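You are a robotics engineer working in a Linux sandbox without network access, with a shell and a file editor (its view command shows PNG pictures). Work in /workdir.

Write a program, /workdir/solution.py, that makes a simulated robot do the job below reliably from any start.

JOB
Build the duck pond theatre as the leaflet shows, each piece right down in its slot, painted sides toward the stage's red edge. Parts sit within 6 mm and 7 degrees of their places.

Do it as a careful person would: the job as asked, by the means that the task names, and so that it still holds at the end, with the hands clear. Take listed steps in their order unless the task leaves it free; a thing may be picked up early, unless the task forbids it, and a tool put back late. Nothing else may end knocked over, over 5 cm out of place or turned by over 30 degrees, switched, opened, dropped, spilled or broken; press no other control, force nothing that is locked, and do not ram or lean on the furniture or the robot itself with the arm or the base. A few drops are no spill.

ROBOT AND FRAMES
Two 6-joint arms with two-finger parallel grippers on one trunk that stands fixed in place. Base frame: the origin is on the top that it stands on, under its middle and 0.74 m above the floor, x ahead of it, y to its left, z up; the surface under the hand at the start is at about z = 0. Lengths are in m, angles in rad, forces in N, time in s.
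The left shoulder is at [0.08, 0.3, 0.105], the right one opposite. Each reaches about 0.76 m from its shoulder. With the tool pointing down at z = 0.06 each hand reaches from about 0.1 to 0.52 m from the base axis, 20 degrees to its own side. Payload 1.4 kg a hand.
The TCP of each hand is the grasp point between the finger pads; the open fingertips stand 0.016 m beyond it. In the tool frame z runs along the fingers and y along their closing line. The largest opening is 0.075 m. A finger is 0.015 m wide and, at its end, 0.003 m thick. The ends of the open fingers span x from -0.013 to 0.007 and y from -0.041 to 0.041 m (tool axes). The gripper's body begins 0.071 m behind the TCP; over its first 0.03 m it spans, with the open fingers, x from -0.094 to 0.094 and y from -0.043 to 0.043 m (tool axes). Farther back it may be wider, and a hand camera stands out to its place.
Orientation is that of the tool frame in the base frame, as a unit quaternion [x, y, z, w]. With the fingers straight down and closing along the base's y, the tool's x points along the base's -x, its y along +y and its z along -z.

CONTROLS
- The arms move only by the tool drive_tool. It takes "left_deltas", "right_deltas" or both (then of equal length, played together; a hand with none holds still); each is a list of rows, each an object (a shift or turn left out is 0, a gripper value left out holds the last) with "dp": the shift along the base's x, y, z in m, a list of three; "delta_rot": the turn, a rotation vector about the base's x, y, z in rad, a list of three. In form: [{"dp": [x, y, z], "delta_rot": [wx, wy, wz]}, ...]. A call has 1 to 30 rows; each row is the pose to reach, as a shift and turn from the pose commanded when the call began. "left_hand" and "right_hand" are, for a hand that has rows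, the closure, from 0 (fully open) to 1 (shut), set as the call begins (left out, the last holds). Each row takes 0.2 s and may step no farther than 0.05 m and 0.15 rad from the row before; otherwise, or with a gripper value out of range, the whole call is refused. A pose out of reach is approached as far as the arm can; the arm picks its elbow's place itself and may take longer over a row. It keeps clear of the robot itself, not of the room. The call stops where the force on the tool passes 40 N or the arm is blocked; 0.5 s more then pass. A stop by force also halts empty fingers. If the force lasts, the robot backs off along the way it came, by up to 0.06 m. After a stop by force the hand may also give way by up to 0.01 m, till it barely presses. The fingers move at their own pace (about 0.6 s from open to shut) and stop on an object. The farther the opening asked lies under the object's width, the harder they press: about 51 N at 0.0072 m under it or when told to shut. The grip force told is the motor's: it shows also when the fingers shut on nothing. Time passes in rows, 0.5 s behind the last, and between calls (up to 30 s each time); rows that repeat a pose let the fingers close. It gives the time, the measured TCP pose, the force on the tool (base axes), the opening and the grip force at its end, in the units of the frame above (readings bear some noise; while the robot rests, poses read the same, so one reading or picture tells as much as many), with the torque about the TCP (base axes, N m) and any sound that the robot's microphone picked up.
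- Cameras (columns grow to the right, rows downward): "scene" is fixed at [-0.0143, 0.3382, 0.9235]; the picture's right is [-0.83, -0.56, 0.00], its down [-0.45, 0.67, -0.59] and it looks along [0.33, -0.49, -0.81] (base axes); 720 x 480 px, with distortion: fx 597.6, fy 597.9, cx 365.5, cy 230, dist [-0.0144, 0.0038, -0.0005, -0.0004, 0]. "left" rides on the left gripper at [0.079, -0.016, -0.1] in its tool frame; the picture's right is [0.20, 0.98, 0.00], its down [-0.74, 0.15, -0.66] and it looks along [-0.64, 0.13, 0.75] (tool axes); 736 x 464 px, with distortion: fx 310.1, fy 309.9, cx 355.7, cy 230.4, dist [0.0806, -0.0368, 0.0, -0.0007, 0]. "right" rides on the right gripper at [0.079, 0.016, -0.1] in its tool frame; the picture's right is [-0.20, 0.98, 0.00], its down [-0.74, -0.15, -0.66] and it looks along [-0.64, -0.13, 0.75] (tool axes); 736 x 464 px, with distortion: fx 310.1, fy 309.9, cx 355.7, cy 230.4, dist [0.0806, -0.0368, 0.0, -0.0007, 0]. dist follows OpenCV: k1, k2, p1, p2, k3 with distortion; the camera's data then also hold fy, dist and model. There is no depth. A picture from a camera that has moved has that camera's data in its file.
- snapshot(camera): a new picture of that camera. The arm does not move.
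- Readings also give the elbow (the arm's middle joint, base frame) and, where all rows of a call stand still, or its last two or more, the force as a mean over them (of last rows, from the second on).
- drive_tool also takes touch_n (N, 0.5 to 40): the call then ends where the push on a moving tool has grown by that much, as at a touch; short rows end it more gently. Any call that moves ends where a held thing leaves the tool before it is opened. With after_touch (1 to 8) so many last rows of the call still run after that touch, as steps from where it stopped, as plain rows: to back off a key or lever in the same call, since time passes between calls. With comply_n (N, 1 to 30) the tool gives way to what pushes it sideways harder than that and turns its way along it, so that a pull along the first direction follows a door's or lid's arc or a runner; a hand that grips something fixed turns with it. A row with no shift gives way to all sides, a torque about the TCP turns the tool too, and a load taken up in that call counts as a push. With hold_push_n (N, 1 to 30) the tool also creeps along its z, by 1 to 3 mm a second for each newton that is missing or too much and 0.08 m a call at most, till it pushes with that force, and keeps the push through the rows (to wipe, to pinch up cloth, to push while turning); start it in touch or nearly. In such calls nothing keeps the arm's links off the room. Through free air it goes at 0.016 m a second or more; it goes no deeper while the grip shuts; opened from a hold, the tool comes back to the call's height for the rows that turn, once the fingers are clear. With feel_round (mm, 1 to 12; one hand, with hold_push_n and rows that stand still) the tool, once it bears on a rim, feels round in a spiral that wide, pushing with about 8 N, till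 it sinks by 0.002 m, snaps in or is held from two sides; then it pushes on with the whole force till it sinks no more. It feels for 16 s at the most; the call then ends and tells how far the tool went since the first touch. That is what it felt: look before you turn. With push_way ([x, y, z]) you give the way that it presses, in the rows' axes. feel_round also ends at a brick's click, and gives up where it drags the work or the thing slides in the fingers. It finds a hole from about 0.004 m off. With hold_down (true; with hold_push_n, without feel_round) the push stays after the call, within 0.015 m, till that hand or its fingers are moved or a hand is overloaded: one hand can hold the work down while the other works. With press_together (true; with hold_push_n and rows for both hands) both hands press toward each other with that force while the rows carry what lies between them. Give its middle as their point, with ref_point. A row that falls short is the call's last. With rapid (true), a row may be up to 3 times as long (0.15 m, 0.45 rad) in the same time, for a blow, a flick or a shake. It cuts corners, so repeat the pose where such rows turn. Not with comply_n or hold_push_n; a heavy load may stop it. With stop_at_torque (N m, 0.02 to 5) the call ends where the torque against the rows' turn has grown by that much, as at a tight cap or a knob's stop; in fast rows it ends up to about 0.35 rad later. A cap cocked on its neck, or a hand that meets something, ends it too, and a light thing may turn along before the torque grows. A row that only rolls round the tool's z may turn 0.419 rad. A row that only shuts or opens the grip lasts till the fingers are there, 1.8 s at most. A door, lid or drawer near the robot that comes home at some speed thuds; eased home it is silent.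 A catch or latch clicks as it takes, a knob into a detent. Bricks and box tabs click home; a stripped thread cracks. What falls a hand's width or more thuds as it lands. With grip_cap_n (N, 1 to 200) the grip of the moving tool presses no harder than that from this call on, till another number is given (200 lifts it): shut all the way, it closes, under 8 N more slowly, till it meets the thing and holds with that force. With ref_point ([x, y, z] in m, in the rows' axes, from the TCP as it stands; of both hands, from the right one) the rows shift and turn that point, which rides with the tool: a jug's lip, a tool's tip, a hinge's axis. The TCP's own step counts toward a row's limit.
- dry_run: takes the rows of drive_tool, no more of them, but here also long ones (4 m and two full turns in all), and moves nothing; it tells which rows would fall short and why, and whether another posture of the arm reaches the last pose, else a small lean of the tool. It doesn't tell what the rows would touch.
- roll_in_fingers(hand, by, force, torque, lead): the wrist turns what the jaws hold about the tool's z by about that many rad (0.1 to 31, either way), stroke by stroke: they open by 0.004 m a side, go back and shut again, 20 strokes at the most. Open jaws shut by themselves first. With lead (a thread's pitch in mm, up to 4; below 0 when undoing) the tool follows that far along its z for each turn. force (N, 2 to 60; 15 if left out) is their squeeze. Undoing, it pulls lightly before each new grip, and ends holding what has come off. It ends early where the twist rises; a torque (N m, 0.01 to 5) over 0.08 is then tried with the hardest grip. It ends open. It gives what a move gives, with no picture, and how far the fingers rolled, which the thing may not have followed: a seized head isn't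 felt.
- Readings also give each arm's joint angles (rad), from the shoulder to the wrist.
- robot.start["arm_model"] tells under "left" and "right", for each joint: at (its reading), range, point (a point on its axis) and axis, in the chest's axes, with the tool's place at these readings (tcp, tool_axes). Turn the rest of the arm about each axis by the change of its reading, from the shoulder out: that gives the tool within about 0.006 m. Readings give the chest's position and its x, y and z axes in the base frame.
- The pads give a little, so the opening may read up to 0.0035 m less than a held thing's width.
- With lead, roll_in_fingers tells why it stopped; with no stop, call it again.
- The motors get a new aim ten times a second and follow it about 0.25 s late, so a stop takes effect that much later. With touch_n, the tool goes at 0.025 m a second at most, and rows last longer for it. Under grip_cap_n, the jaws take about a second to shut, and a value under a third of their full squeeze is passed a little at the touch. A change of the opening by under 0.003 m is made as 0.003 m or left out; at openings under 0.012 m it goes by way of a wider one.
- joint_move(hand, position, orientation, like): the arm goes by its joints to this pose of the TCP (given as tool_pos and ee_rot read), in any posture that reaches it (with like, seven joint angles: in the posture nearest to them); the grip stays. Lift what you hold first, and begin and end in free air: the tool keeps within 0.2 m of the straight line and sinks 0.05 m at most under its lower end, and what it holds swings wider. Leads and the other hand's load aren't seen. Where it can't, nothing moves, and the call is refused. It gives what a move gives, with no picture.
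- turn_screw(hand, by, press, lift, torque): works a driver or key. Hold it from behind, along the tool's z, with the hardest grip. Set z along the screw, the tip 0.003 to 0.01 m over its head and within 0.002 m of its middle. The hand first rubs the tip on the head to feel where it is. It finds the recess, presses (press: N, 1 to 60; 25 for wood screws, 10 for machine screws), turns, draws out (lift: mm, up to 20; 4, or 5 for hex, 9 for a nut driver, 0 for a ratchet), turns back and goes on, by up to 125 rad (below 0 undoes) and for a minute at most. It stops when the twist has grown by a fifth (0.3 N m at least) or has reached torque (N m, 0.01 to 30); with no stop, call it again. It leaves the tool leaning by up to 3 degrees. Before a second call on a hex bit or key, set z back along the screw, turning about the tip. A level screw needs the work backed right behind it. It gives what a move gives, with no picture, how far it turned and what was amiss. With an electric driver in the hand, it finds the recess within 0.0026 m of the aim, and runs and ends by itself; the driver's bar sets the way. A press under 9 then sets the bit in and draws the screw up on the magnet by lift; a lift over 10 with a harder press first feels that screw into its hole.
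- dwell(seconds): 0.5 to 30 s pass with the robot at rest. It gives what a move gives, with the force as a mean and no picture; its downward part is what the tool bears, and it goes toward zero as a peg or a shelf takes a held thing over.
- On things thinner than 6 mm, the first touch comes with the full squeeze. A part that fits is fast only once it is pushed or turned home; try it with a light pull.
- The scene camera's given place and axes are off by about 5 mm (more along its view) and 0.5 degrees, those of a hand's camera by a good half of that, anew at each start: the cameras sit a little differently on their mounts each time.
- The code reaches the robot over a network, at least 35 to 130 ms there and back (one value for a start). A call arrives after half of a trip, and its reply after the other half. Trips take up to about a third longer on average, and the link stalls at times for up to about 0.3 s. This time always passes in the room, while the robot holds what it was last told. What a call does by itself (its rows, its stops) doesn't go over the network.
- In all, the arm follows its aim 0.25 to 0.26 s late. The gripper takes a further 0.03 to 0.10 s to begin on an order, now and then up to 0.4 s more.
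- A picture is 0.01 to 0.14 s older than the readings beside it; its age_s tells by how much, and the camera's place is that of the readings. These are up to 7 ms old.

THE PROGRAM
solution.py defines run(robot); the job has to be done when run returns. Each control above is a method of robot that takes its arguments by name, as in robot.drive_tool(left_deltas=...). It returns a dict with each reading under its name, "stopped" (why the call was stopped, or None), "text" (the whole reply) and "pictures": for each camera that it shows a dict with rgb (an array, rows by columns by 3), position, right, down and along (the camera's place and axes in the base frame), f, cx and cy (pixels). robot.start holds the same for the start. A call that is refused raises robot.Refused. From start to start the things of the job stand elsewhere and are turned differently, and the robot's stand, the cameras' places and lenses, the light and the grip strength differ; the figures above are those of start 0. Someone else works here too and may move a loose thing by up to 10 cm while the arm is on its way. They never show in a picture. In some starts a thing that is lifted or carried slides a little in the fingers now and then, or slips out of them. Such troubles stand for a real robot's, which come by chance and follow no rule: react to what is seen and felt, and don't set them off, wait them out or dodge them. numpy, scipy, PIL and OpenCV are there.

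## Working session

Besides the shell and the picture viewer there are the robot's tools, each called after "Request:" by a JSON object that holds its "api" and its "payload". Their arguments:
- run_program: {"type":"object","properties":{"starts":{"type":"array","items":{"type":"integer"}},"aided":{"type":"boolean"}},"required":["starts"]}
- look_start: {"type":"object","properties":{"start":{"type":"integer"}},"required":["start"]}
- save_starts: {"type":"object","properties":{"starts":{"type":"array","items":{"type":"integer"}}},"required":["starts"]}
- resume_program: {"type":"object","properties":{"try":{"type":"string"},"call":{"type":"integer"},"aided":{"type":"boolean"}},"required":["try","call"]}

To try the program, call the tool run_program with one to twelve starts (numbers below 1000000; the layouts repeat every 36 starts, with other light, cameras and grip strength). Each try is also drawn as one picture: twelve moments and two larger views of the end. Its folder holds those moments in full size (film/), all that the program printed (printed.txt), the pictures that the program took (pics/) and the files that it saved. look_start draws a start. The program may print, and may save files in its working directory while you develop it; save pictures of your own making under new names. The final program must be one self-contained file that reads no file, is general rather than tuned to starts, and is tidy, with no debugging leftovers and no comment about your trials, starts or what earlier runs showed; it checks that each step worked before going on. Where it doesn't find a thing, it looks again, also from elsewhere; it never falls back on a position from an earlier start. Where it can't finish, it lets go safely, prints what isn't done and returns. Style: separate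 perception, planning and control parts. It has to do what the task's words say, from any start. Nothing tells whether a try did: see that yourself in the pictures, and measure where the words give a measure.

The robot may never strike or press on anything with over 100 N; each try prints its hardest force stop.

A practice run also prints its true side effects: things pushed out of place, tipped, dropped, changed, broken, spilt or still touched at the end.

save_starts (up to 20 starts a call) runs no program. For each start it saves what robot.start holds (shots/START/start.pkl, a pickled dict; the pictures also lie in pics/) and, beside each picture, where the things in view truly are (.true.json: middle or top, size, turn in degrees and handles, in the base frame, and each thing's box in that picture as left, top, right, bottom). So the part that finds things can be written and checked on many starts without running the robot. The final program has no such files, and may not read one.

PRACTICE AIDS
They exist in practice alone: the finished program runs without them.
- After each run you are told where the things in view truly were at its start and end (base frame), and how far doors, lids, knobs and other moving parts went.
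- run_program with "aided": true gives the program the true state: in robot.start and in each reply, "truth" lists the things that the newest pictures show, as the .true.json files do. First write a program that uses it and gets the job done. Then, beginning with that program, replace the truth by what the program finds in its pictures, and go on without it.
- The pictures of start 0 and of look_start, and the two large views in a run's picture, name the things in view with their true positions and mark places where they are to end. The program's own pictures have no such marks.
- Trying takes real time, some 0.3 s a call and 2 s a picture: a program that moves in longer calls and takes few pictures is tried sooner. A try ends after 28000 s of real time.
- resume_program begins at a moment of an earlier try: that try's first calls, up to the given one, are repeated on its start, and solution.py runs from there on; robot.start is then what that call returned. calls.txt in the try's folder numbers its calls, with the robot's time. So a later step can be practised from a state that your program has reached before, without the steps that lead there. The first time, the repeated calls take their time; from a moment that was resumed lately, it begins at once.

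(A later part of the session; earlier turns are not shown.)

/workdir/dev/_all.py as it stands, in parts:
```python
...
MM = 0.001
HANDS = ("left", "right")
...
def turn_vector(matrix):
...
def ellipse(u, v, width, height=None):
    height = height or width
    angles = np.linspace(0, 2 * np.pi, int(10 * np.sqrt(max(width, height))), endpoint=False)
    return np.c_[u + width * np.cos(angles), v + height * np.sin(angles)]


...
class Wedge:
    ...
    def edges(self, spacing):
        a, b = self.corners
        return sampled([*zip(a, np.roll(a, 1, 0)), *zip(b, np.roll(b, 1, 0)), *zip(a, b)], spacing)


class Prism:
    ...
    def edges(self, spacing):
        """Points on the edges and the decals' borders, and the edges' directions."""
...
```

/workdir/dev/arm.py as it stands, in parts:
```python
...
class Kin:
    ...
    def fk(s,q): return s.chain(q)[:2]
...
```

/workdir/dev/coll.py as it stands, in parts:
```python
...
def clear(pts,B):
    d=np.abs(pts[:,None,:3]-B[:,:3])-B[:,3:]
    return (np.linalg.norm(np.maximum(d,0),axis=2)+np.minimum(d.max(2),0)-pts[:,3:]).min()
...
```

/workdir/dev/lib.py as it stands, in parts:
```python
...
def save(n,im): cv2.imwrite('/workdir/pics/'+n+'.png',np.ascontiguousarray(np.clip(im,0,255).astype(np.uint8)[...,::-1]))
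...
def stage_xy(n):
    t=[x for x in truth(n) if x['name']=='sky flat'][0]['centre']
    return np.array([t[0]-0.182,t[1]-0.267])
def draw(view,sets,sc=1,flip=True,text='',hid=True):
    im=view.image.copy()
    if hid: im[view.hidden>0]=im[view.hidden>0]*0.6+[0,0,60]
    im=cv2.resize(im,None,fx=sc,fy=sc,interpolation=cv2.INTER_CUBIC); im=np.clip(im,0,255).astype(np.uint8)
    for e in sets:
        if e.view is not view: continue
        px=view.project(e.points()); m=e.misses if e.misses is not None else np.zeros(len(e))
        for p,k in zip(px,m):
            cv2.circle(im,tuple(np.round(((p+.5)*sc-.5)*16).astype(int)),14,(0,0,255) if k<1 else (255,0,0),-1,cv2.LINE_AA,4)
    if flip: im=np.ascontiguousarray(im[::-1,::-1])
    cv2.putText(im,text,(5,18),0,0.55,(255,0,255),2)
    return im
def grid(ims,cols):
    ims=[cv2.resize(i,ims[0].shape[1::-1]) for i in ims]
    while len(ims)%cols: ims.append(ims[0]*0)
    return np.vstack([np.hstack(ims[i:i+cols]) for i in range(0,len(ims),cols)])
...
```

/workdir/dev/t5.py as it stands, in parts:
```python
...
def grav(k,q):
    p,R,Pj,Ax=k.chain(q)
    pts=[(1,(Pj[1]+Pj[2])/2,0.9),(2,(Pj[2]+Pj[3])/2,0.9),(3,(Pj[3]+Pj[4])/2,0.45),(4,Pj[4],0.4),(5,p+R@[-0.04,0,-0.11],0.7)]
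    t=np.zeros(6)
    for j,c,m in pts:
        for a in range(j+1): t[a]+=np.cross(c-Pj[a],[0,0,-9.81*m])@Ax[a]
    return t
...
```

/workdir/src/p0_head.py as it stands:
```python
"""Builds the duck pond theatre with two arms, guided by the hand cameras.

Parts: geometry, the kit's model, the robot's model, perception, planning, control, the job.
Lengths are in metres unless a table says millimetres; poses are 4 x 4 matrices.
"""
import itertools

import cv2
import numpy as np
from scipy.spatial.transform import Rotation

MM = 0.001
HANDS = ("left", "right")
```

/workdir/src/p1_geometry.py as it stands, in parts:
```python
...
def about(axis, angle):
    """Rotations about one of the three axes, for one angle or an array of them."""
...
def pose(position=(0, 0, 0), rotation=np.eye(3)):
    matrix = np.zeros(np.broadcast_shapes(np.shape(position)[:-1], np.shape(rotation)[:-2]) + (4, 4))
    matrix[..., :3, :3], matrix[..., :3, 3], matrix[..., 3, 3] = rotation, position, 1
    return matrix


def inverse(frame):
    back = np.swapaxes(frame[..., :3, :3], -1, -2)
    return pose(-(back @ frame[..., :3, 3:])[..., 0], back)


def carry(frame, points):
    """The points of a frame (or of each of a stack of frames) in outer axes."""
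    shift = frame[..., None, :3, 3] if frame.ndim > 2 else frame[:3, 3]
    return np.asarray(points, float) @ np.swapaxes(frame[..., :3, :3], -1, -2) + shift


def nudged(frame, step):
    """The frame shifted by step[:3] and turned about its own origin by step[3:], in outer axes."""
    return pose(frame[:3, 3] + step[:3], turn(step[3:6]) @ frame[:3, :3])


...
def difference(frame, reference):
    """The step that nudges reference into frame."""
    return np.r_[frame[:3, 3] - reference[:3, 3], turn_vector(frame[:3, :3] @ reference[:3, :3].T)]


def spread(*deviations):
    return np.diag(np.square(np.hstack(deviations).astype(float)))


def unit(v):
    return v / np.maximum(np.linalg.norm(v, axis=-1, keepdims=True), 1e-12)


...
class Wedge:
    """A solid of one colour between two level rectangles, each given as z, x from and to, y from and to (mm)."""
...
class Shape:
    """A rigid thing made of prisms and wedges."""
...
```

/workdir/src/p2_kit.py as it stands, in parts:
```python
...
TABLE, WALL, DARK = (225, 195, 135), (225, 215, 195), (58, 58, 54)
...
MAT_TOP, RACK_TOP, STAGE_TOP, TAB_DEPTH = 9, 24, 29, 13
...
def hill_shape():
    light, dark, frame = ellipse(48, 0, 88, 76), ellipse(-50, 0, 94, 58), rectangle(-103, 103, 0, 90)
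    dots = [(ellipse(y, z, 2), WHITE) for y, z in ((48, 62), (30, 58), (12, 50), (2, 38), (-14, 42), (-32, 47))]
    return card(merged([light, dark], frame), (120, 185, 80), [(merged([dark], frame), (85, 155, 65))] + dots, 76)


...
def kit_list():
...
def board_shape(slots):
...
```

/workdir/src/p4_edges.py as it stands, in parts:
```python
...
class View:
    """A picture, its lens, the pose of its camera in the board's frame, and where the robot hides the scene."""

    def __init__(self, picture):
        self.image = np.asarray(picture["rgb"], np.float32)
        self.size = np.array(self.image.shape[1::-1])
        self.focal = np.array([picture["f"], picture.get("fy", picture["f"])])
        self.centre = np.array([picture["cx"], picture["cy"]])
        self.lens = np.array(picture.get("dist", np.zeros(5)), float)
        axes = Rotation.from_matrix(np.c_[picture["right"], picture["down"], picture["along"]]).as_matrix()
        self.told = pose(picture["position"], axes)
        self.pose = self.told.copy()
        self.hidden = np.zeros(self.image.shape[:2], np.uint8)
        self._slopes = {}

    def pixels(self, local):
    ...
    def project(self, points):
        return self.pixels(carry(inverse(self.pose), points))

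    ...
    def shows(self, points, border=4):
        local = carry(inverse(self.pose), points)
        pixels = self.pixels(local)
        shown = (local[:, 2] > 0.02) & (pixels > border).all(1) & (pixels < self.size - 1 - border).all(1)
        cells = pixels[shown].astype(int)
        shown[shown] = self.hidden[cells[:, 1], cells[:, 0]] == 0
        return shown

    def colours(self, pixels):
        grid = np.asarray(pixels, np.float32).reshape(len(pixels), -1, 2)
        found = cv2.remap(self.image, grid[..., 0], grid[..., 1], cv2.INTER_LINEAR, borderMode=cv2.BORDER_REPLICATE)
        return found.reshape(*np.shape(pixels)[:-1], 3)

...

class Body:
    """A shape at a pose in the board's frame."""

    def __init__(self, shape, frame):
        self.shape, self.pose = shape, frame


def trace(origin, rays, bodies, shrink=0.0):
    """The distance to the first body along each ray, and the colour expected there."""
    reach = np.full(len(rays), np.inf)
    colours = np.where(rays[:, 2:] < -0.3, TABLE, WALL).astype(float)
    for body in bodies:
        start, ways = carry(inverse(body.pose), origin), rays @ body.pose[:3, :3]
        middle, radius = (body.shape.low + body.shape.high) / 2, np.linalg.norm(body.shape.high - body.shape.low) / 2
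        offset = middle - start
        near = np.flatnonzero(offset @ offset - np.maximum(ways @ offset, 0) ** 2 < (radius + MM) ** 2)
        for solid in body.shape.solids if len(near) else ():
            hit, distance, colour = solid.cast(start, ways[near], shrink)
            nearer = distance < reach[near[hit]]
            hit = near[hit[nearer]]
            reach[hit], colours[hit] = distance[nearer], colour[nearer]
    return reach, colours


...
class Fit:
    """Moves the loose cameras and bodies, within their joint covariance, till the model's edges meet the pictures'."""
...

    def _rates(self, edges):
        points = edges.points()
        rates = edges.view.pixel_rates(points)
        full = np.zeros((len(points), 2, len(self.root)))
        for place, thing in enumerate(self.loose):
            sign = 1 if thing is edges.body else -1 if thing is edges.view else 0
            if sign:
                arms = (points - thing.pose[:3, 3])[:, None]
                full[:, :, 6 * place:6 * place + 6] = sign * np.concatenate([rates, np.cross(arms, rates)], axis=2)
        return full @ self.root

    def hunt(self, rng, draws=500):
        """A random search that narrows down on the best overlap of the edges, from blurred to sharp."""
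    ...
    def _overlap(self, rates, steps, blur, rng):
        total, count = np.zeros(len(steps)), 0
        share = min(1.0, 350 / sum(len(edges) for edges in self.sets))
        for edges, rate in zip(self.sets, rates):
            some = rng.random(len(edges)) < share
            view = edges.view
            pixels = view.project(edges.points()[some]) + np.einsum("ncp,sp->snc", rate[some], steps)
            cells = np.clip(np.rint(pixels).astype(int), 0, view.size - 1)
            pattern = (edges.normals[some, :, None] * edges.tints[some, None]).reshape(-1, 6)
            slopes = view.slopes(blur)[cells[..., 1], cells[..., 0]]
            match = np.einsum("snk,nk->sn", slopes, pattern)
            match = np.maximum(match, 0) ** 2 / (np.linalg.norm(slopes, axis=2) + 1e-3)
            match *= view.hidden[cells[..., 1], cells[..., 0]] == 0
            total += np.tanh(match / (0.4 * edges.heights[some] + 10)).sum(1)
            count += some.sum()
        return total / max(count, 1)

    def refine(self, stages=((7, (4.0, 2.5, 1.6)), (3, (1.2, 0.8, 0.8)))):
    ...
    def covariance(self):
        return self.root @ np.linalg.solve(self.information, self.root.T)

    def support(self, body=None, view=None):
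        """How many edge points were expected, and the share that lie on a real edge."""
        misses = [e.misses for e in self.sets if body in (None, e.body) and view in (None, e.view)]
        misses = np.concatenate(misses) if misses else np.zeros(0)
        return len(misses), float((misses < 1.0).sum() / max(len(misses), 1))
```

```bash
cd /workdir; sed -i 's/ellipse(48, 0, 88, 76)/ellipse(49.5, 0, 89.5, 76)/' src/p2_kit.py
cat > src/p3_robot.py <<'EOF'
# ======================================================================================
# The robot: kinematics and shape
# ======================================================================================

WIDEST_GAP = 0.075
# Sections of a finger in the tool's frame (mm): z, x from and to, inner and outer face beyond half the gap.
FINGER = np.array([(16, -4.4, 6.1, 0, 3), (4, -15.6, 6.1, 0, 5), (-5.7, -23.7, 6.1, 0.3, 6.5),
                   (-49.6, -65.5, 6.6, 3.6, 22.9), (-66, -86, 7, 4, 24)])
FINGER_SHAPES = {side: Shape([Wedge(*(pair * (1, 1, 1, side, side)), DARK) for pair in zip(FINGER, FINGER[1:4])])
                 for side in (1, -1)}


def finger_balls():
    """Balls (x, y, z, radius in mm) that fill a finger."""
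    balls = []
    for z in (14.5, 10, 4, -3, -11, -21, -33, -46, -58):
        back, front, inner, outer = (np.interp(-z, -FINGER[:, 0], FINGER[:, k]) for k in range(1, 5))
        radius = (outer - inner) / 2
        for x in np.linspace(back + 0.7 * radius, front - 0.7 * radius, int((front - back) / max(1.7 * radius, 5)) + 1):
            balls.append((x, inner + radius, z, radius))
    return np.array(balls)


class Chain:
    """One arm as built. Joint angles come as arrays of six, or stacks of them."""
    LOW = np.array([-2.583, -1.536, 0.035, -1.536, 0.035, -2.059])
    HIGH = np.array([3.019, 2.059, 3.054, 1.536, 3.107, 2.059])
    SHOULDER, UPPER, FORE, WRIST = 0.02, 0.264, np.array([0.245, 0, 0.06]), 0.074
    TOOL = np.array([0.044, 0, 0.1662])
    FLANGE = about(1, np.pi / 2)
    MASSES = np.array([0.9, 0.9, 0.45, 0.4, 0.7])

    def __init__(self, hand):
        self.side = 1 if hand == "right" else -1
        self.foot = np.array([0.06, -0.3 * self.side, 0.105])
        lens = np.array([79, 16.5 * self.side, -100])
        across, along = unit(np.array([[-0.203 * self.side, 0.979, 0], [-0.643, -0.133 * self.side, 0.754]]))
        self.mount = pose(lens * MM, Rotation.from_matrix(np.c_[across, np.cross(along, across), along]).as_matrix())
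        camera = lens + (8, 2 * self.side, -9)
        rigid = [(x, y, -82, 13) for x in np.linspace(-84, -3, 5) for y in np.linspace(-36, 36, 5)]
        rigid += [(-44, 0, z, 34) for z in (-115, -140, -165)] + [(-85, 0, -108, 20), (*camera, 20)]
        rigid += [(*spot, 8) for spot in np.linspace(camera, (-20, 0, -135), 8)[1:-1]]
        finger = finger_balls()
        self.hand = np.vstack([finger, finger * (1, -1, 1, 1), rigid]) * MM
        self.sliding = np.r_[np.ones(len(finger)), -np.ones(len(finger)), np.zeros(len(rigid))]
        self.radii = np.r_[self.hand[:, 3], [0.04] * 2, [0.042] * 7, [0.042] * 6]

    def frames(self, q):
        """The tool's pose, a point on each joint's axis, and the axes."""
        q = np.moveaxis(np.asarray(q, float), -1, 0)
        turret = about(2, self.side * q[0])
        upper, fore = turret @ about(1, q[1]), turret @ about(1, q[1] + q[2] - np.pi / 2)
        wrist = fore @ about(1, q[3])
        head = wrist @ about(2, self.side * (np.pi / 2 - q[4]))
        tool = head @ about(0, self.side * q[5]) @ self.FLANGE
        links = [0 * turret[..., 0], self.SHOULDER * turret[..., 0], self.UPPER * upper[..., 2], fore @ self.FORE,
                 self.WRIST * wrist[..., 0], 0 * turret[..., 0]]
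        points = self.foot + np.cumsum(np.stack(links, -2), -2)
        axes = [self.side * turret[..., 2]] + [turret[..., 1]] * 3 + [-self.side * wrist[..., 2], self.side * head[..., 0]]
        return pose(points[..., 5, :] + tool @ self.TOOL, tool), points, np.stack(axes, -2)

    def tool(self, q):
        return self.frames(q)[0]

    def solve(self, tool):
        """The joint angles for a pose of the tool; not a number where the arm is too short."""
        wrist = tool[..., :3, 3] - tool[..., :3, :3] @ self.TOOL - self.foot
        yaw = np.arctan2(wrist[..., 1], wrist[..., 0])
        head = about(2, -yaw) @ tool[..., :3, :3] @ self.FLANGE.T
        swing = np.arcsin(np.clip(head[..., 1, 0], -1, 1))
        pitch = np.arctan2(-head[..., 0, 0], -head[..., 2, 0]) + np.pi / 2
        rest = about(2, -swing) @ about(1, -pitch) @ head
        out = np.hypot(wrist[..., 0], wrist[..., 1]) - self.SHOULDER - self.WRIST * np.cos(pitch)
        up = wrist[..., 2] + self.WRIST * np.sin(pitch)
        fore = np.linalg.norm(self.FORE)
        cosine = (out ** 2 + up ** 2 - self.UPPER ** 2 - fore ** 2) / (2 * self.UPPER * fore)
        bend = np.arccos(np.where(np.abs(cosine) < 1, cosine, np.nan))
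        shoulder = np.arctan2(out, up) - np.arctan2(fore * np.sin(bend), self.UPPER + fore * np.cos(bend))
        elbow = bend + np.arctan2(self.FORE[2], self.FORE[0])
        return np.stack([self.side * yaw, shoulder, elbow, pitch - shoulder - elbow + np.pi / 2, np.pi / 2 - self.side * swing,
                         self.side * np.arctan2(rest[..., 2, 1], rest[..., 1, 1])], -1)

    def margin(self, q):
        """How far the joints are from their limits, and the elbow from being straight."""
        least = np.minimum(np.minimum(q - self.LOW, self.HIGH - q).min(-1), 0.35 * (q[..., 2] - 0.3))
        return np.nan_to_num(least, nan=-1)

    def load(self, q):
        """The torques of the arm's weight about its joints."""
        tool, points, axes = self.frames(q)
        centres = np.concatenate([(points[..., 1:5, :] + points[..., 2:, :]) / 2, carry(tool, [(-0.04, 0, -0.11)])], -2)
        carried = np.triu(np.ones((6, 6)))[:, 1:] * self.MASSES * 9.81
        moments = carried @ centres - carried.sum(1)[:, None] * points
        return moments[..., 0] * axes[..., 1] - moments[..., 1] * axes[..., 0]

    def hand_balls(self, gap):
        return self.hand[:, :3] + np.outer(self.sliding, (0, gap / 2, 0))

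    def balls(self, q, gap):
        """The centres of balls that fill the hand, the wrist (2), the forearm (7) and the upper arm (6)."""
        tool, points, axes = self.frames(q)
        shoulder, elbow, wrist, head = (points[..., k:k + 1, :] for k in range(1, 5))
        return np.concatenate([carry(tool, self.hand_balls(gap)), head, head - 0.045 * self.side * axes[..., 4:5, :],
                               wrist + (elbow - wrist) * np.linspace(0, 1, 7)[:, None],
                               elbow + (shoulder - elbow) * np.linspace(0, 1, 7)[1:, None]], -2)


CHAINS = {hand: Chain(hand) for hand in HANDS}


def hand_bodies(tool, gap):
    """The two fingers and their rail, as the hand's own camera sees them."""
    return [Body(FINGER_SHAPES[side], tool @ pose((0, side * gap / 2, 0))) for side in (1, -1)] + [Body(RAIL_SHAPE, tool)]


RAIL_SHAPE = Shape([Wedge((-56, -94, 11, -68, 68), (-95, -94, 11, -68, 68), DARK),
                    Wedge((-47, -70, 9, 22, 66), (-57, -80, 9, 22, 66), DARK),
                    Wedge((-47, -70, 9, -66, -22), (-57, -80, 9, -66, -22), DARK)])
EOF
python - <<'EOF'
s=open('/workdir/src/p3_robot.py').read()
a=s.index('def hand_bodies'); 
s=s[:a].rstrip()+'''


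def finger_bodies(tool, gap):
    return [Body(FINGER_SHAPES[side], tool @ pose((0, side * gap / 2, 0))) for side in (1, -1)]
'''
s=s.replace('''def finger_balls():''','''def finger_balls():''').replace("Wedge(*(pair * (1, 1, 1, side, side)), DARK)","Wedge(*np.multiply(pair, (1, 1, 1, side, side)), DARK)")
open('/workdir/src/p3_robot.py','w').write(s)
s=open('/workdir/src/p4_edges.py').read()
a=s.index('class Body:'); b=s.index('def trace(')
body=s[a:b]; s=s[:a]+s[b:]; open('/workdir/src/p4_edges.py','w').write(s)
open('/workdir/src/p1_geometry.py','a').write('\n\n'+body.rstrip()+'\n')
EOF
cat > src/p5_belief.py <<'EOF'
# ======================================================================================
# Perception: what is known of the arms' errors and of where things are
# ======================================================================================


class Belief:
    """A Kalman filter over named blocks of six numbers: joint errors, or small steps from an anchoring pose."""
    DRIFT = np.array([0.0012, 0.0009, 0.0012, 0.002, 0.002, 0.003])

    def __init__(self):
        self.blocks, self.anchors, self.carriers = {}, {}, {}
        self.state, self.covariance = np.zeros(0), np.zeros((0, 0))
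        self.readings, self.ways, self.gaps = {}, {hand: np.zeros(6) for hand in HANDS}, {}
        for hand, chain in CHAINS.items():
            self.reset((hand, "foot"), spread([0.004] * 3, [0.015] * 3), pose(chain.foot))
            self.reset((hand, "mount"), spread([0.0025] * 3, [0.0045] * 3), chain.mount)
            self.reset((hand, "zero"), spread(0.008, 0.01, 0.01, 0.03, 0.04, 0.04))
            self.reset((hand, "flex"), spread(0, 0.0004, 0.0005, 0.003, 0.005, 0), values=(0, 0.0008, 0.0012, 0.007, 0.013, 0))
            self.reset((hand, "play"), spread(0.001, 0, 0, 0.0015, 0.0015, 0.001), values=(0.002, 0, 0, 0.001, 0.001, 0))
            self.reset((hand, "drift"), spread(self.DRIFT))

    def reset(self, name, covariance, anchor=None, carrier=None, values=0):
        if name not in self.blocks:
            self.blocks[name] = slice(len(self.state), len(self.state) + 6)
            self.state, self.covariance = np.pad(self.state, (0, 6)), np.pad(self.covariance, (0, 6))
        block = self.blocks[name]
        self.covariance[block] = self.covariance[:, block] = 0
        self.state[block], self.covariance[block, block] = values, covariance
        self.anchors[name], self.carriers[name] = anchor, carrier

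    def loosen(self, name, covariance):
        self.covariance[self.blocks[name], self.blocks[name]] += covariance

    def doubt(self, name):
        return self.covariance[self.blocks[name], self.blocks[name]]

    def __getitem__(self, name):
        values = self.state[self.blocks[name]]
        return values if self.anchors[name] is None else nudged(self.anchors[name], values)

    def read(self, hand, joints, gap):
        """Takes in new readings; the part of the joints' errors that follows no rule fades as the arm moves."""
        moved = joints - self.readings.get(hand, joints)
        self.readings[hand], self.gaps[hand] = joints, gap
        self.ways[hand] = np.clip(self.ways[hand] + moved / 0.002, -1, 1)
        kept = np.exp(-np.linalg.norm(moved) / 0.6)
        block = self.blocks[hand, "drift"]
        self.state[block] *= kept
        self.covariance[block] *= kept
        self.covariance[:, block] *= kept
        self.loosen((hand, "drift"), spread(self.DRIFT) * (1 - kept ** 2))

    def joint_errors(self, hand, joints, ways):
        """True joint angles less those read, for joints that last moved the given ways."""
        load = CHAINS[hand].load(joints)
        slack = np.where(np.isin(np.arange(6), (0, 5)), -ways, np.tanh(load / 0.05))
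        return self[hand, "zero"] + self[hand, "drift"] + self[hand, "flex"] * load + self[hand, "play"] * slack

    def joints(self, hand):
        return self.readings[hand] + self.joint_errors(hand, self.readings[hand], self.ways[hand])

    def stand(self, hand):
        """The frame that an arm's chain is given in, in the board's frame."""
        return inverse(self["board"]) @ self[hand, "foot"] @ pose(-CHAINS[hand].foot)

    def tool(self, hand):
        return self.stand(hand) @ CHAINS[hand].tool(self.joints(hand))

    def where(self, name):
        """The pose of a camera or a piece in the board's frame."""
        if name in HANDS:
            return self.tool(name) @ self[name, "mount"]
        if name == "scene":
            return inverse(self["board"]) @ self[name]
        return self.tool(self.carriers[name]) @ self[name] if self.carriers[name] else self[name]

    def _rates(self, function, name):
        """How a pose, that depends on where the named thing is, changes with the state."""
        hand = name if name in HANDS else self.carriers[name]
        blocks = [key for key in self.blocks if key in (name, "board") or key[0] == hand or key[0] in function.hands]
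        here, rates = function(), np.zeros((6, len(self.state)))
        for index in np.r_[tuple(self.blocks[key] for key in blocks)]:
            if self.covariance[index, index] > 0:
                self.state[index] += 1e-6
                rates[:, index] = difference(function(), here) / 1e-6
                self.state[index] -= 1e-6
        return rates
EOF
python - <<'EOF'
s=open('/workdir/src/p5_belief.py').read()
a=s.index('    def _rates(')
s=s[:a]+'''    def _rates(self, function, name, *hands):
        """How a pose that depends on the named block, the board and these hands changes with the state."""
        blocks = [block for key, block in self.blocks.items() if key in (name, "board") or key[0] in hands]
        here, rates = function(), np.zeros((6, len(self.state)))
        for index in np.r_[tuple(blocks)]:
            if self.covariance[index, index] > 0:
                self.state[index] += 1e-6
                rates[:, index] = difference(function(), here) / 1e-6
                self.state[index] -= 1e-6
        return rates

    def rates(self, names):
        return np.vstack([self._rates(lambda: self.where(name), name, name, self.carriers.get(name)) for name in names])

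    def absorb(self, rates, prior, steps, posterior):
        """Takes in a fit that began with the prior covariance and ended at these steps with the posterior one."""
        gain = self.covariance @ rates.T @ np.linalg.pinv(prior, rcond=1e-13, hermitian=True)
        self.state += gain @ steps
        self.covariance -= gain @ (prior - posterior) @ gain.T
        self.covariance = (self.covariance + self.covariance.T) / 2

    def hand_over(self, name, carrier):
        """From now on the piece moves with this hand, or with the board if there is none."""
        def relative():
            return inverse(self.tool(carrier)) @ self.where(name) if carrier else self.where(name)

        block, change = self.blocks[name], np.eye(len(self.state))
        change[block] = self._rates(relative, name, carrier, self.carriers[name])
        self.anchors[name], self.carriers[name], self.state[block] = relative(), carrier, 0
        self.covariance = change @ self.covariance @ change.T
'''
open('/workdir/src/p5_belief.py','w').write(s)
EOF
cd dev; python - <<'EOF'
from lib import *
import arm as A
rng=np.random.default_rng(0)
for h in HANDS:
    c=CHAINS[h]; q=rng.uniform(c.LOW*.5+.3,c.HIGH*.6,(5,6)); T=c.tool(q)
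    print(np.abs(T[0]-pose(*A.Kin(h).fk(q[0]))).max(), np.abs(c.solve(T)-q).max(1), c.load(q[0]), c.balls(q,.01).shape, len(c.radii))
import t5
print(t5.grav(A.Kin(h),q[0]))
EOF
```

```text
2.220446049250313e-16 [6.2832 0.     0.     0.     0.    ] [-0.      0.4966  0.56   -0.0862 -0.0222  0.0017] (5, 139, 3) 139
2.220446049250313e-16 [0. 0. 0. 0. 0.] [ 0.      4.9758  3.5243  1.2544 -0.0508  0.0068] (5, 139, 3) 139Traceback (most recent call last):
  File "<stdin>", line 7, in <module>
  File "/workdir/dev/t5.py", line 23, in <module>
    for n,col in enumerate(lever(p-k.base).T): c['base%d'%n]=col
                           ^^^^^
NameError: name 'lever' is not defined
```

```bash
cd /workdir; python - <<'EOF'
s=open('/workdir/src/p4_edges.py').read()
s=s.replace("self.hidden = np.zeros(self.image.shape[:2], np.uint8)","self.cover = np.full(self.image.shape[:2], np.inf, np.float32)")
s=s.replace("shown[shown] = self.hidden[cells[:, 1], cells[:, 0]] == 0","shown[shown] = local[shown, 2] < self.cover[cells[:, 1], cells[:, 0]]")
s=s.replace("            match *= view.hidden[cells[..., 1], cells[..., 0]] == 0\n","")
s=s.replace("and where the robot hides the scene.","and how far off the robot covers each pixel.")
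s=s.replace('''    def colours(self, pixels):''','''    def cover_with(self, centres, radii):
        local = carry(inverse(self.pose), centres)
        for index in np.argsort(-local[:, 2]):
            spot, radius = local[index], radii[index]
            way = unit(spot)
            sideways = unit(np.cross(way, (0.1, 1, 0)))
            rim = spot + 1.1 * radius * ellipse(0, 0, 1) @ np.array([sideways, np.cross(way, sideways)])
            if rim[:, 2].max() > 0.01 and way[2] > 0.15:
                rim[:, 2] = np.maximum(rim[:, 2], 0.01)
                outline = cv2.convexHull(self.pixels(rim).astype(np.int32))
                cv2.fillConvexPoly(self.cover, outline, float(spot[2] - radius))

    def colours(self, pixels):''')
open('/workdir/src/p4_edges.py','w').write(s)
s=open('/workdir/dev/lib.py').read()
s=s.replace("im[view.hidden>0]=im[view.hidden>0]*0.6+[0,0,60]","m=view.cover<9; im[m]=im[m]*0.75+[0,0,40]")
open('/workdir/dev/lib.py','w').write(s)
EOF
cat > src/p6_eyes.py <<'EOF'
# ======================================================================================
# Perception: the world as seen
# ======================================================================================


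class Piece(Body):
    """A part of the kit, the place where it belongs, and how deep it sinks in there and in its rack."""

    def __init__(self, name, shape, start, goal, depth):
        super().__init__(shape, start)
        self.name, self.goal, self.depth, self.done = name, goal, depth, False


class World:
    """The board, the pieces and the room, in the board's frame."""
    IN_SLOT = spread(0.0002, 0.0005, 0.0002, 0.003, 0.012, 0.008)

    def __init__(self):
        self.belief, kit = Belief(), kit_list()
        self.board = Body(board_shape([slot for *_, slot in kit if slot]), np.eye(4))
        self.room = Body(room_shape(), np.eye(4))
        self.pieces = {}
        for name, shape, rack, slot in kit:
            start = pose(np.r_[rack, RACK_TOP] * MM) if slot else pose(np.array(LOOSE_PLACES[name][0]) * MM)
            goal = pose(np.r_[slot[:2], STAGE_TOP] * MM) if slot else pose(np.array(LOOSE_PLACES[name][1]) * MM)
            self.pieces[name] = Piece(name, shape, start, goal, TAB_DEPTH * MM)
            self.belief.reset(name, self.IN_SLOT if slot else spread([0.002] * 3, [0.02] * 3), start)

    def update(self):
        self.room.pose = inverse(self.belief["board"])
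        for name, piece in self.pieces.items():
            piece.pose = self.belief.where(name)

    def held_by(self, hand):
        return next((piece for name, piece in self.pieces.items() if self.belief.carriers[name] == hand), None)

    def arm_balls(self, hand):
        belief = self.belief
        return carry(belief.stand(hand), CHAINS[hand].balls(belief.joints(hand), belief.gaps[hand]))


class Eyes:
    """Takes pictures and corrects the belief by them."""
    CAMERA_NOISE = spread([0.0001] * 3, [0.0007] * 3)
    PIECE_NOISE = spread([0.00008] * 3, [0.0015] * 3)

    def __init__(self, robot, world):
        self.robot, self.world, self.belief = robot, world, world.belief
        self.rng = np.random.default_rng(0)

    def view(self, camera):
        view = View(self.robot.snapshot(camera=camera)["pictures"][camera])
        view.camera = camera
        return view

    def place(self, view):
        """Gives the view its camera's pose and marks what the arms hide; returns all that may show in it."""
        self.world.update()
        view.pose = self.belief.where(view.camera)
        view.cover[:] = np.inf
        scene = [self.world.board, *self.world.pieces.values()]
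        for hand, chain in CHAINS.items():
            solid = np.ones(len(chain.radii), bool)
            if view.camera != "scene":
                solid[:len(chain.hand)] = chain.hand[:, 2] < (-0.05 if hand == view.camera else -0.04)
                scene += finger_bodies(self.belief.tool(hand), self.belief.gaps[hand])
            balls = self.world.arm_balls(hand)
            solid &= np.linalg.norm(balls - view.pose[:3, 3], axis=1) > chain.radii + 0.03
            view.cover_with(balls[solid], chain.radii[solid] + (0.005 if hand == view.camera else 0.008))
        return scene

    def fit(self, view, pieces, hunt):
        scene = self.place(view)
        rates = self.belief.rates([view.camera] + [piece.name for piece in pieces])
        prior = rates @ self.belief.covariance @ rates.T + block_diag(self.CAMERA_NOISE, *[self.PIECE_NOISE] * len(pieces))
        fit = Fit([view], [self.world.board, *pieces], scene, [view, *pieces], prior)
        if hunt:
            fit.hunt(self.rng)
        fit.evidence = rates, prior
        return fit.refine()

    def take_in(self, fit):
        self.belief.absorb(*fit.evidence, fit.root @ fit.state, fit.covariance())
        self.world.update()

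    def look(self, camera, *pieces):
        """Corrects the belief by a new picture. Tells whether the board and the pieces were seen about as expected."""
        view, best = self.view(camera), None
        for attempt in range(3):
            fit = self.fit(view, pieces, hunt=attempt > 0)
            fit.least = min([share for count, share in map(fit.support, fit.targets) if count >= 25], default=0)
            if best is None or fit.least > best.least:
                best = fit
            if best.least > 0.6:
                break
        REPORT(best, attempt)
        if best.least > 0.45:
            self.take_in(best)
        return best.least > 0.45

    def calibrate_mount(self, hand):
        """Finds where the camera sits on the hand from the outline of the fingers."""
        view, name = self.view(hand), (hand, "mount")
        fingers, chain = finger_bodies(np.eye(4), self.belief.gaps[hand]), CHAINS[hand]
        prior = self.belief.doubt(name) + 4 * self.CAMERA_NOISE
        best = None
        for _ in range(3):
            view.pose = self.belief[name]
            rear = chain.hand[:, 2] < -0.04
            view.cover_with(chain.hand_balls(self.belief.gaps[hand])[rear][:-7], chain.hand[rear, 3][:-7] + 0.01)
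            fit = Fit([view], fingers, fingers, [view], prior)
            fit.hunt(self.rng)
            fit.refine()
            if best is None or fit.support()[1] > best.support()[1]:
                best = fit
            if best.support()[1] > 0.8:
                break
        REPORT(best, 0)
        if best.support()[1] > 0.55:
            self.belief.absorb(np.eye(len(self.belief.state))[self.belief.blocks[name]], prior, best.root @ best.state, best.covariance())
        return best.support()[1] > 0.55

    def find_board(self):
        """Finds the board anywhere on the table, first by its colours and then by its edges."""
        view = self.view("scene")
        if "scene" not in self.belief.blocks:
            self.belief.reset("scene", spread([0.006] * 3, [0.009] * 3), view.told)
        self.belief.reset("board", np.zeros((6, 6)), np.eye(4))
        self.place(view)
        spots = np.array(list(itertools.product(np.arange(-0.135, 0.23, 0.012), np.arange(-0.405, 0.41, 0.015), [1.0])))
        colours = np.array([trace(spot, np.array([[0, 0, -1.0]]), [self.world.board]) for spot in spots], object)
        spots[:, 2] -= np.minimum([reach[0] for reach in colours[:, 0]], 1)
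        colours = np.vstack(colours[:, 1])
        soft = cv2.GaussianBlur(view.image, (0, 0), 2.5)
        centre, span = np.array([0.32, -0.1, 0.0]), np.array([0.16, 0.28, 0.3])
        for count in ((13, 23, 7), (7, 7, 7), (7, 7, 7)):
            guesses = centre + span * np.array(list(itertools.product(*(np.linspace(-1, 1, n) for n in count))))
            frames = pose(guesses * (1, 1, 0), about(2, guesses[:, 2]))
            centre, span = guesses[np.argmax([likeness(view, soft, carry(frame, spots), colours) for frame in frames])], 2.4 * span / count
        self.belief.reset("board", spread(0.008, 0.008, 0.002, 0, 0, 0.025), pose(centre * (1, 1, 0), about(2, centre[2])))
        for _ in range(3):
            fit = self.fit(view, [], hunt=True)
            REPORT(fit, 0)
            if fit.support()[1] > 0.45:
                self.take_in(fit)
                return True
        return False


def likeness(view, image, points, colours):
    """How well the colours of a picture at these points go with those expected."""
    shown = view.shows(points)
    if shown.sum() < 0.2 * len(points):
        return -1.0
    cells = view.project(points[shown]).astype(int)
    seen, expected = image[cells[:, 1], cells[:, 0]], colours[shown]
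    seen, expected = seen - seen.mean(0), expected - expected.mean(0)
    return (seen * expected).sum() / np.sqrt((seen ** 2).sum() * (expected ** 2).sum() + 1)
EOF
cat >> src/p2_kit.py <<'EOF'


LOOSE_PLACES = {"sun": ((-81, 267, 59), (82, -52.5, 161)), "arch": ((162, 0, 9), (-84, 0, 157))}


def room_shape():
    """What the arms keep away from besides the kit, in the robot's base frame."""
    blocks = [((-400, 1000, -1200, 1200), (-100, 0)), ((-65, 65, -65, 65), (0, 800)), ((-50, 250, -70, 70), (580, 780)),
              ((750, 950, -1200, 1200), (0, 1000)), ((-400, 1000, 680, 900), (0, 1000))]
    blocks += [((5, 115, y - 55, y + 55), (0, 150)) for y in (300, -300)]
    return Shape([Wedge((low, *box), (high, *box), WALL) for box, (low, high) in blocks])
EOF
sed -i 's/^from scipy.spatial.transform import Rotation/from scipy.linalg import block_diag\nfrom scipy.spatial.transform import Rotation/' src/p0_head.py
cat >> dev/lib.py <<'EOF'
FITS=[]
def REPORT(fit,attempt): FITS.append(fit)
class Still:
    def __init__(s,st): s.start=st
    def snapshot(s,camera): return s.start
def reads(belief,r):
    for h in HANDS: belief.read(h,CHAINS[h].solve(pose(r[h+'_tool_pos'],Rotation.from_quat(r[h+'_ee_rot']).as_matrix())),r[h+'_finger_gap'])
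EOF
cd dev; cat > t9.py <<'EOF'
from lib import *
ims=[]
for n in [0,1,2,5,6,7,9,10,11,15,26,30]:
    s=start(n); w=World(); reads(w.belief,s); e=Eyes(Still(s),w); t=time.time(); FITS.clear()
    ok=e.find_board(); B=w.belief['board']; f=FITS[-1]
    print(n,ok,len(FITS),f.support(),((B[:2,3]-stage_xy(n))*1000).round(1),turn_vector(B)[2].round(3),'%.1f'%(time.time()-t),end=' ')
    ims.append(draw(f.views[0],f.sets,flip=False,text=str(n)))
    for h in HANDS: print(e.calibrate_mount(h),'%.2f'%FITS[-1].support()[1],(w.belief.state[w.belief.blocks[h,'mount']]*1000).round(1)[:3],end=' ')
    print()
save('a',cv2.resize(grid(ims,3),None,fx=.9,fy=.9,interpolation=cv2.INTER_AREA))
EOF
python t9.py
```

```text
Traceback (most recent call last):
  File "/workdir/dev/t9.py", line 5, in <module>
    ok=e.find_board(); B=w.belief['board']; f=FITS[-1]
  File "/workdir/dev/_all.py", line 986, in find_board
    colours = np.array([trace(spot, np.array([[0, 0, -1.0]]), [self.world.board]) for spot in spots], object)
ValueError: could not broadcast input array from shape (3,) into shape (1,)
```

```bash
cd /workdir; python - <<'EOF'
s=open('/workdir/src/p6_eyes.py').read()
a=s.index("        spots = np.array(list(itertools.product(np.arange(-0.135"); b=s.index("        soft = cv2.GaussianBlur(view.image, (0, 0), 2.5)")
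s=s[:a]+'''        above = np.array([0, 0, 50.0])
        rays = unit(np.array(list(itertools.product(np.arange(-0.135, 0.23, 0.012), np.arange(-0.405, 0.41, 0.015), [0]))) - above)
        reach, colours = trace(above, rays, [self.world.board])
        spots = above + rays * np.minimum(reach, above[2])[:, None]
'''+s[b:]
open('/workdir/src/p6_eyes.py','w').write(s)
EOF
cd dev; python t9.py
```

```text
0 True 1 (1236, 0.9377022653721683) [ 6.6 -4.9] 0.003 1.4 True 0.88 [-2.4 -0.4  0.4] True 0.93 [-1.2 -2.2  2.5] 
1 True 1 (1205, 0.9236514522821577) [ -3.7 -12.4] -0.008 1.3 True 0.89 [ 1.5 -0.  -0.3] True 0.95 [ 3.5 -0.8  0.4] 
2 True 1 (1425, 0.9431578947368421) [ 1.9 -4. ] 0.001 1.3 True 0.88 [-3.1 -2.4  1.6] True 0.83 [ 0.5  0.1 -2.2] 
5 True 1 (1162, 0.9647160068846816) [-0.2  2.5] 0.001 1.4 True 0.87 [ 2.9 -0.7  0.6] True 0.81 [-2.1 -0.5  3.4] 
6 True 1 (1227, 0.9242053789731052) [1.8 4.6] 0.005 1.2 True 0.73 [-5.7  0.7  5.3] True 0.85 [1.  2.8 2.1] 
7 True 1 (1235, 0.9425101214574899) [ -7.  -11.3] -0.01 1.2 True 0.87 [ 3.9 -1.7 -2.1] True 0.70 [-1.5 -0.5  2.3] 
9 True 1 (637, 0.7802197802197802) [-8.3  7.9] -0.001 1.1 True 0.90 [-3.2  0.6  3.1] True 0.92 [0.  0.5 0.6] 
10 True 1 (1346, 0.9442793462109955) [ 5.3 -5.8] 0.0 1.3 True 0.75 [-2.3 -0.3  0.9] True 0.85 [ 1.3 -1.6  0.7] 
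11 True 1 (413, 0.7966101694915254) [-15.6  13.2] -0.001 1.2 True 0.71 [ 2.1 -0.5  0.8] True 0.72 [ 2.8 -1.4 -2.7] 
15 True 1 (1304, 0.9279141104294478) [3.2 3.1] 0.003 1.3 True 0.87 [ 2.  -1.1 -0.9] True 0.91 [-1.1  0.1  1. ] 
26 True 1 (492, 0.782520325203252) [-10.9  -4.5] -0.007 1.1 True 0.86 [ 2.5 -0.4 -0.5] True 0.79 [-0.4 -0.3  6.5] 
30 True 1 (737, 0.9023066485753053) [-5.   0.7] -0.0 1.1 True 0.93 [0.3 5.6 1.4] True 0.85 [-0.8  2.2  1.1] 
```

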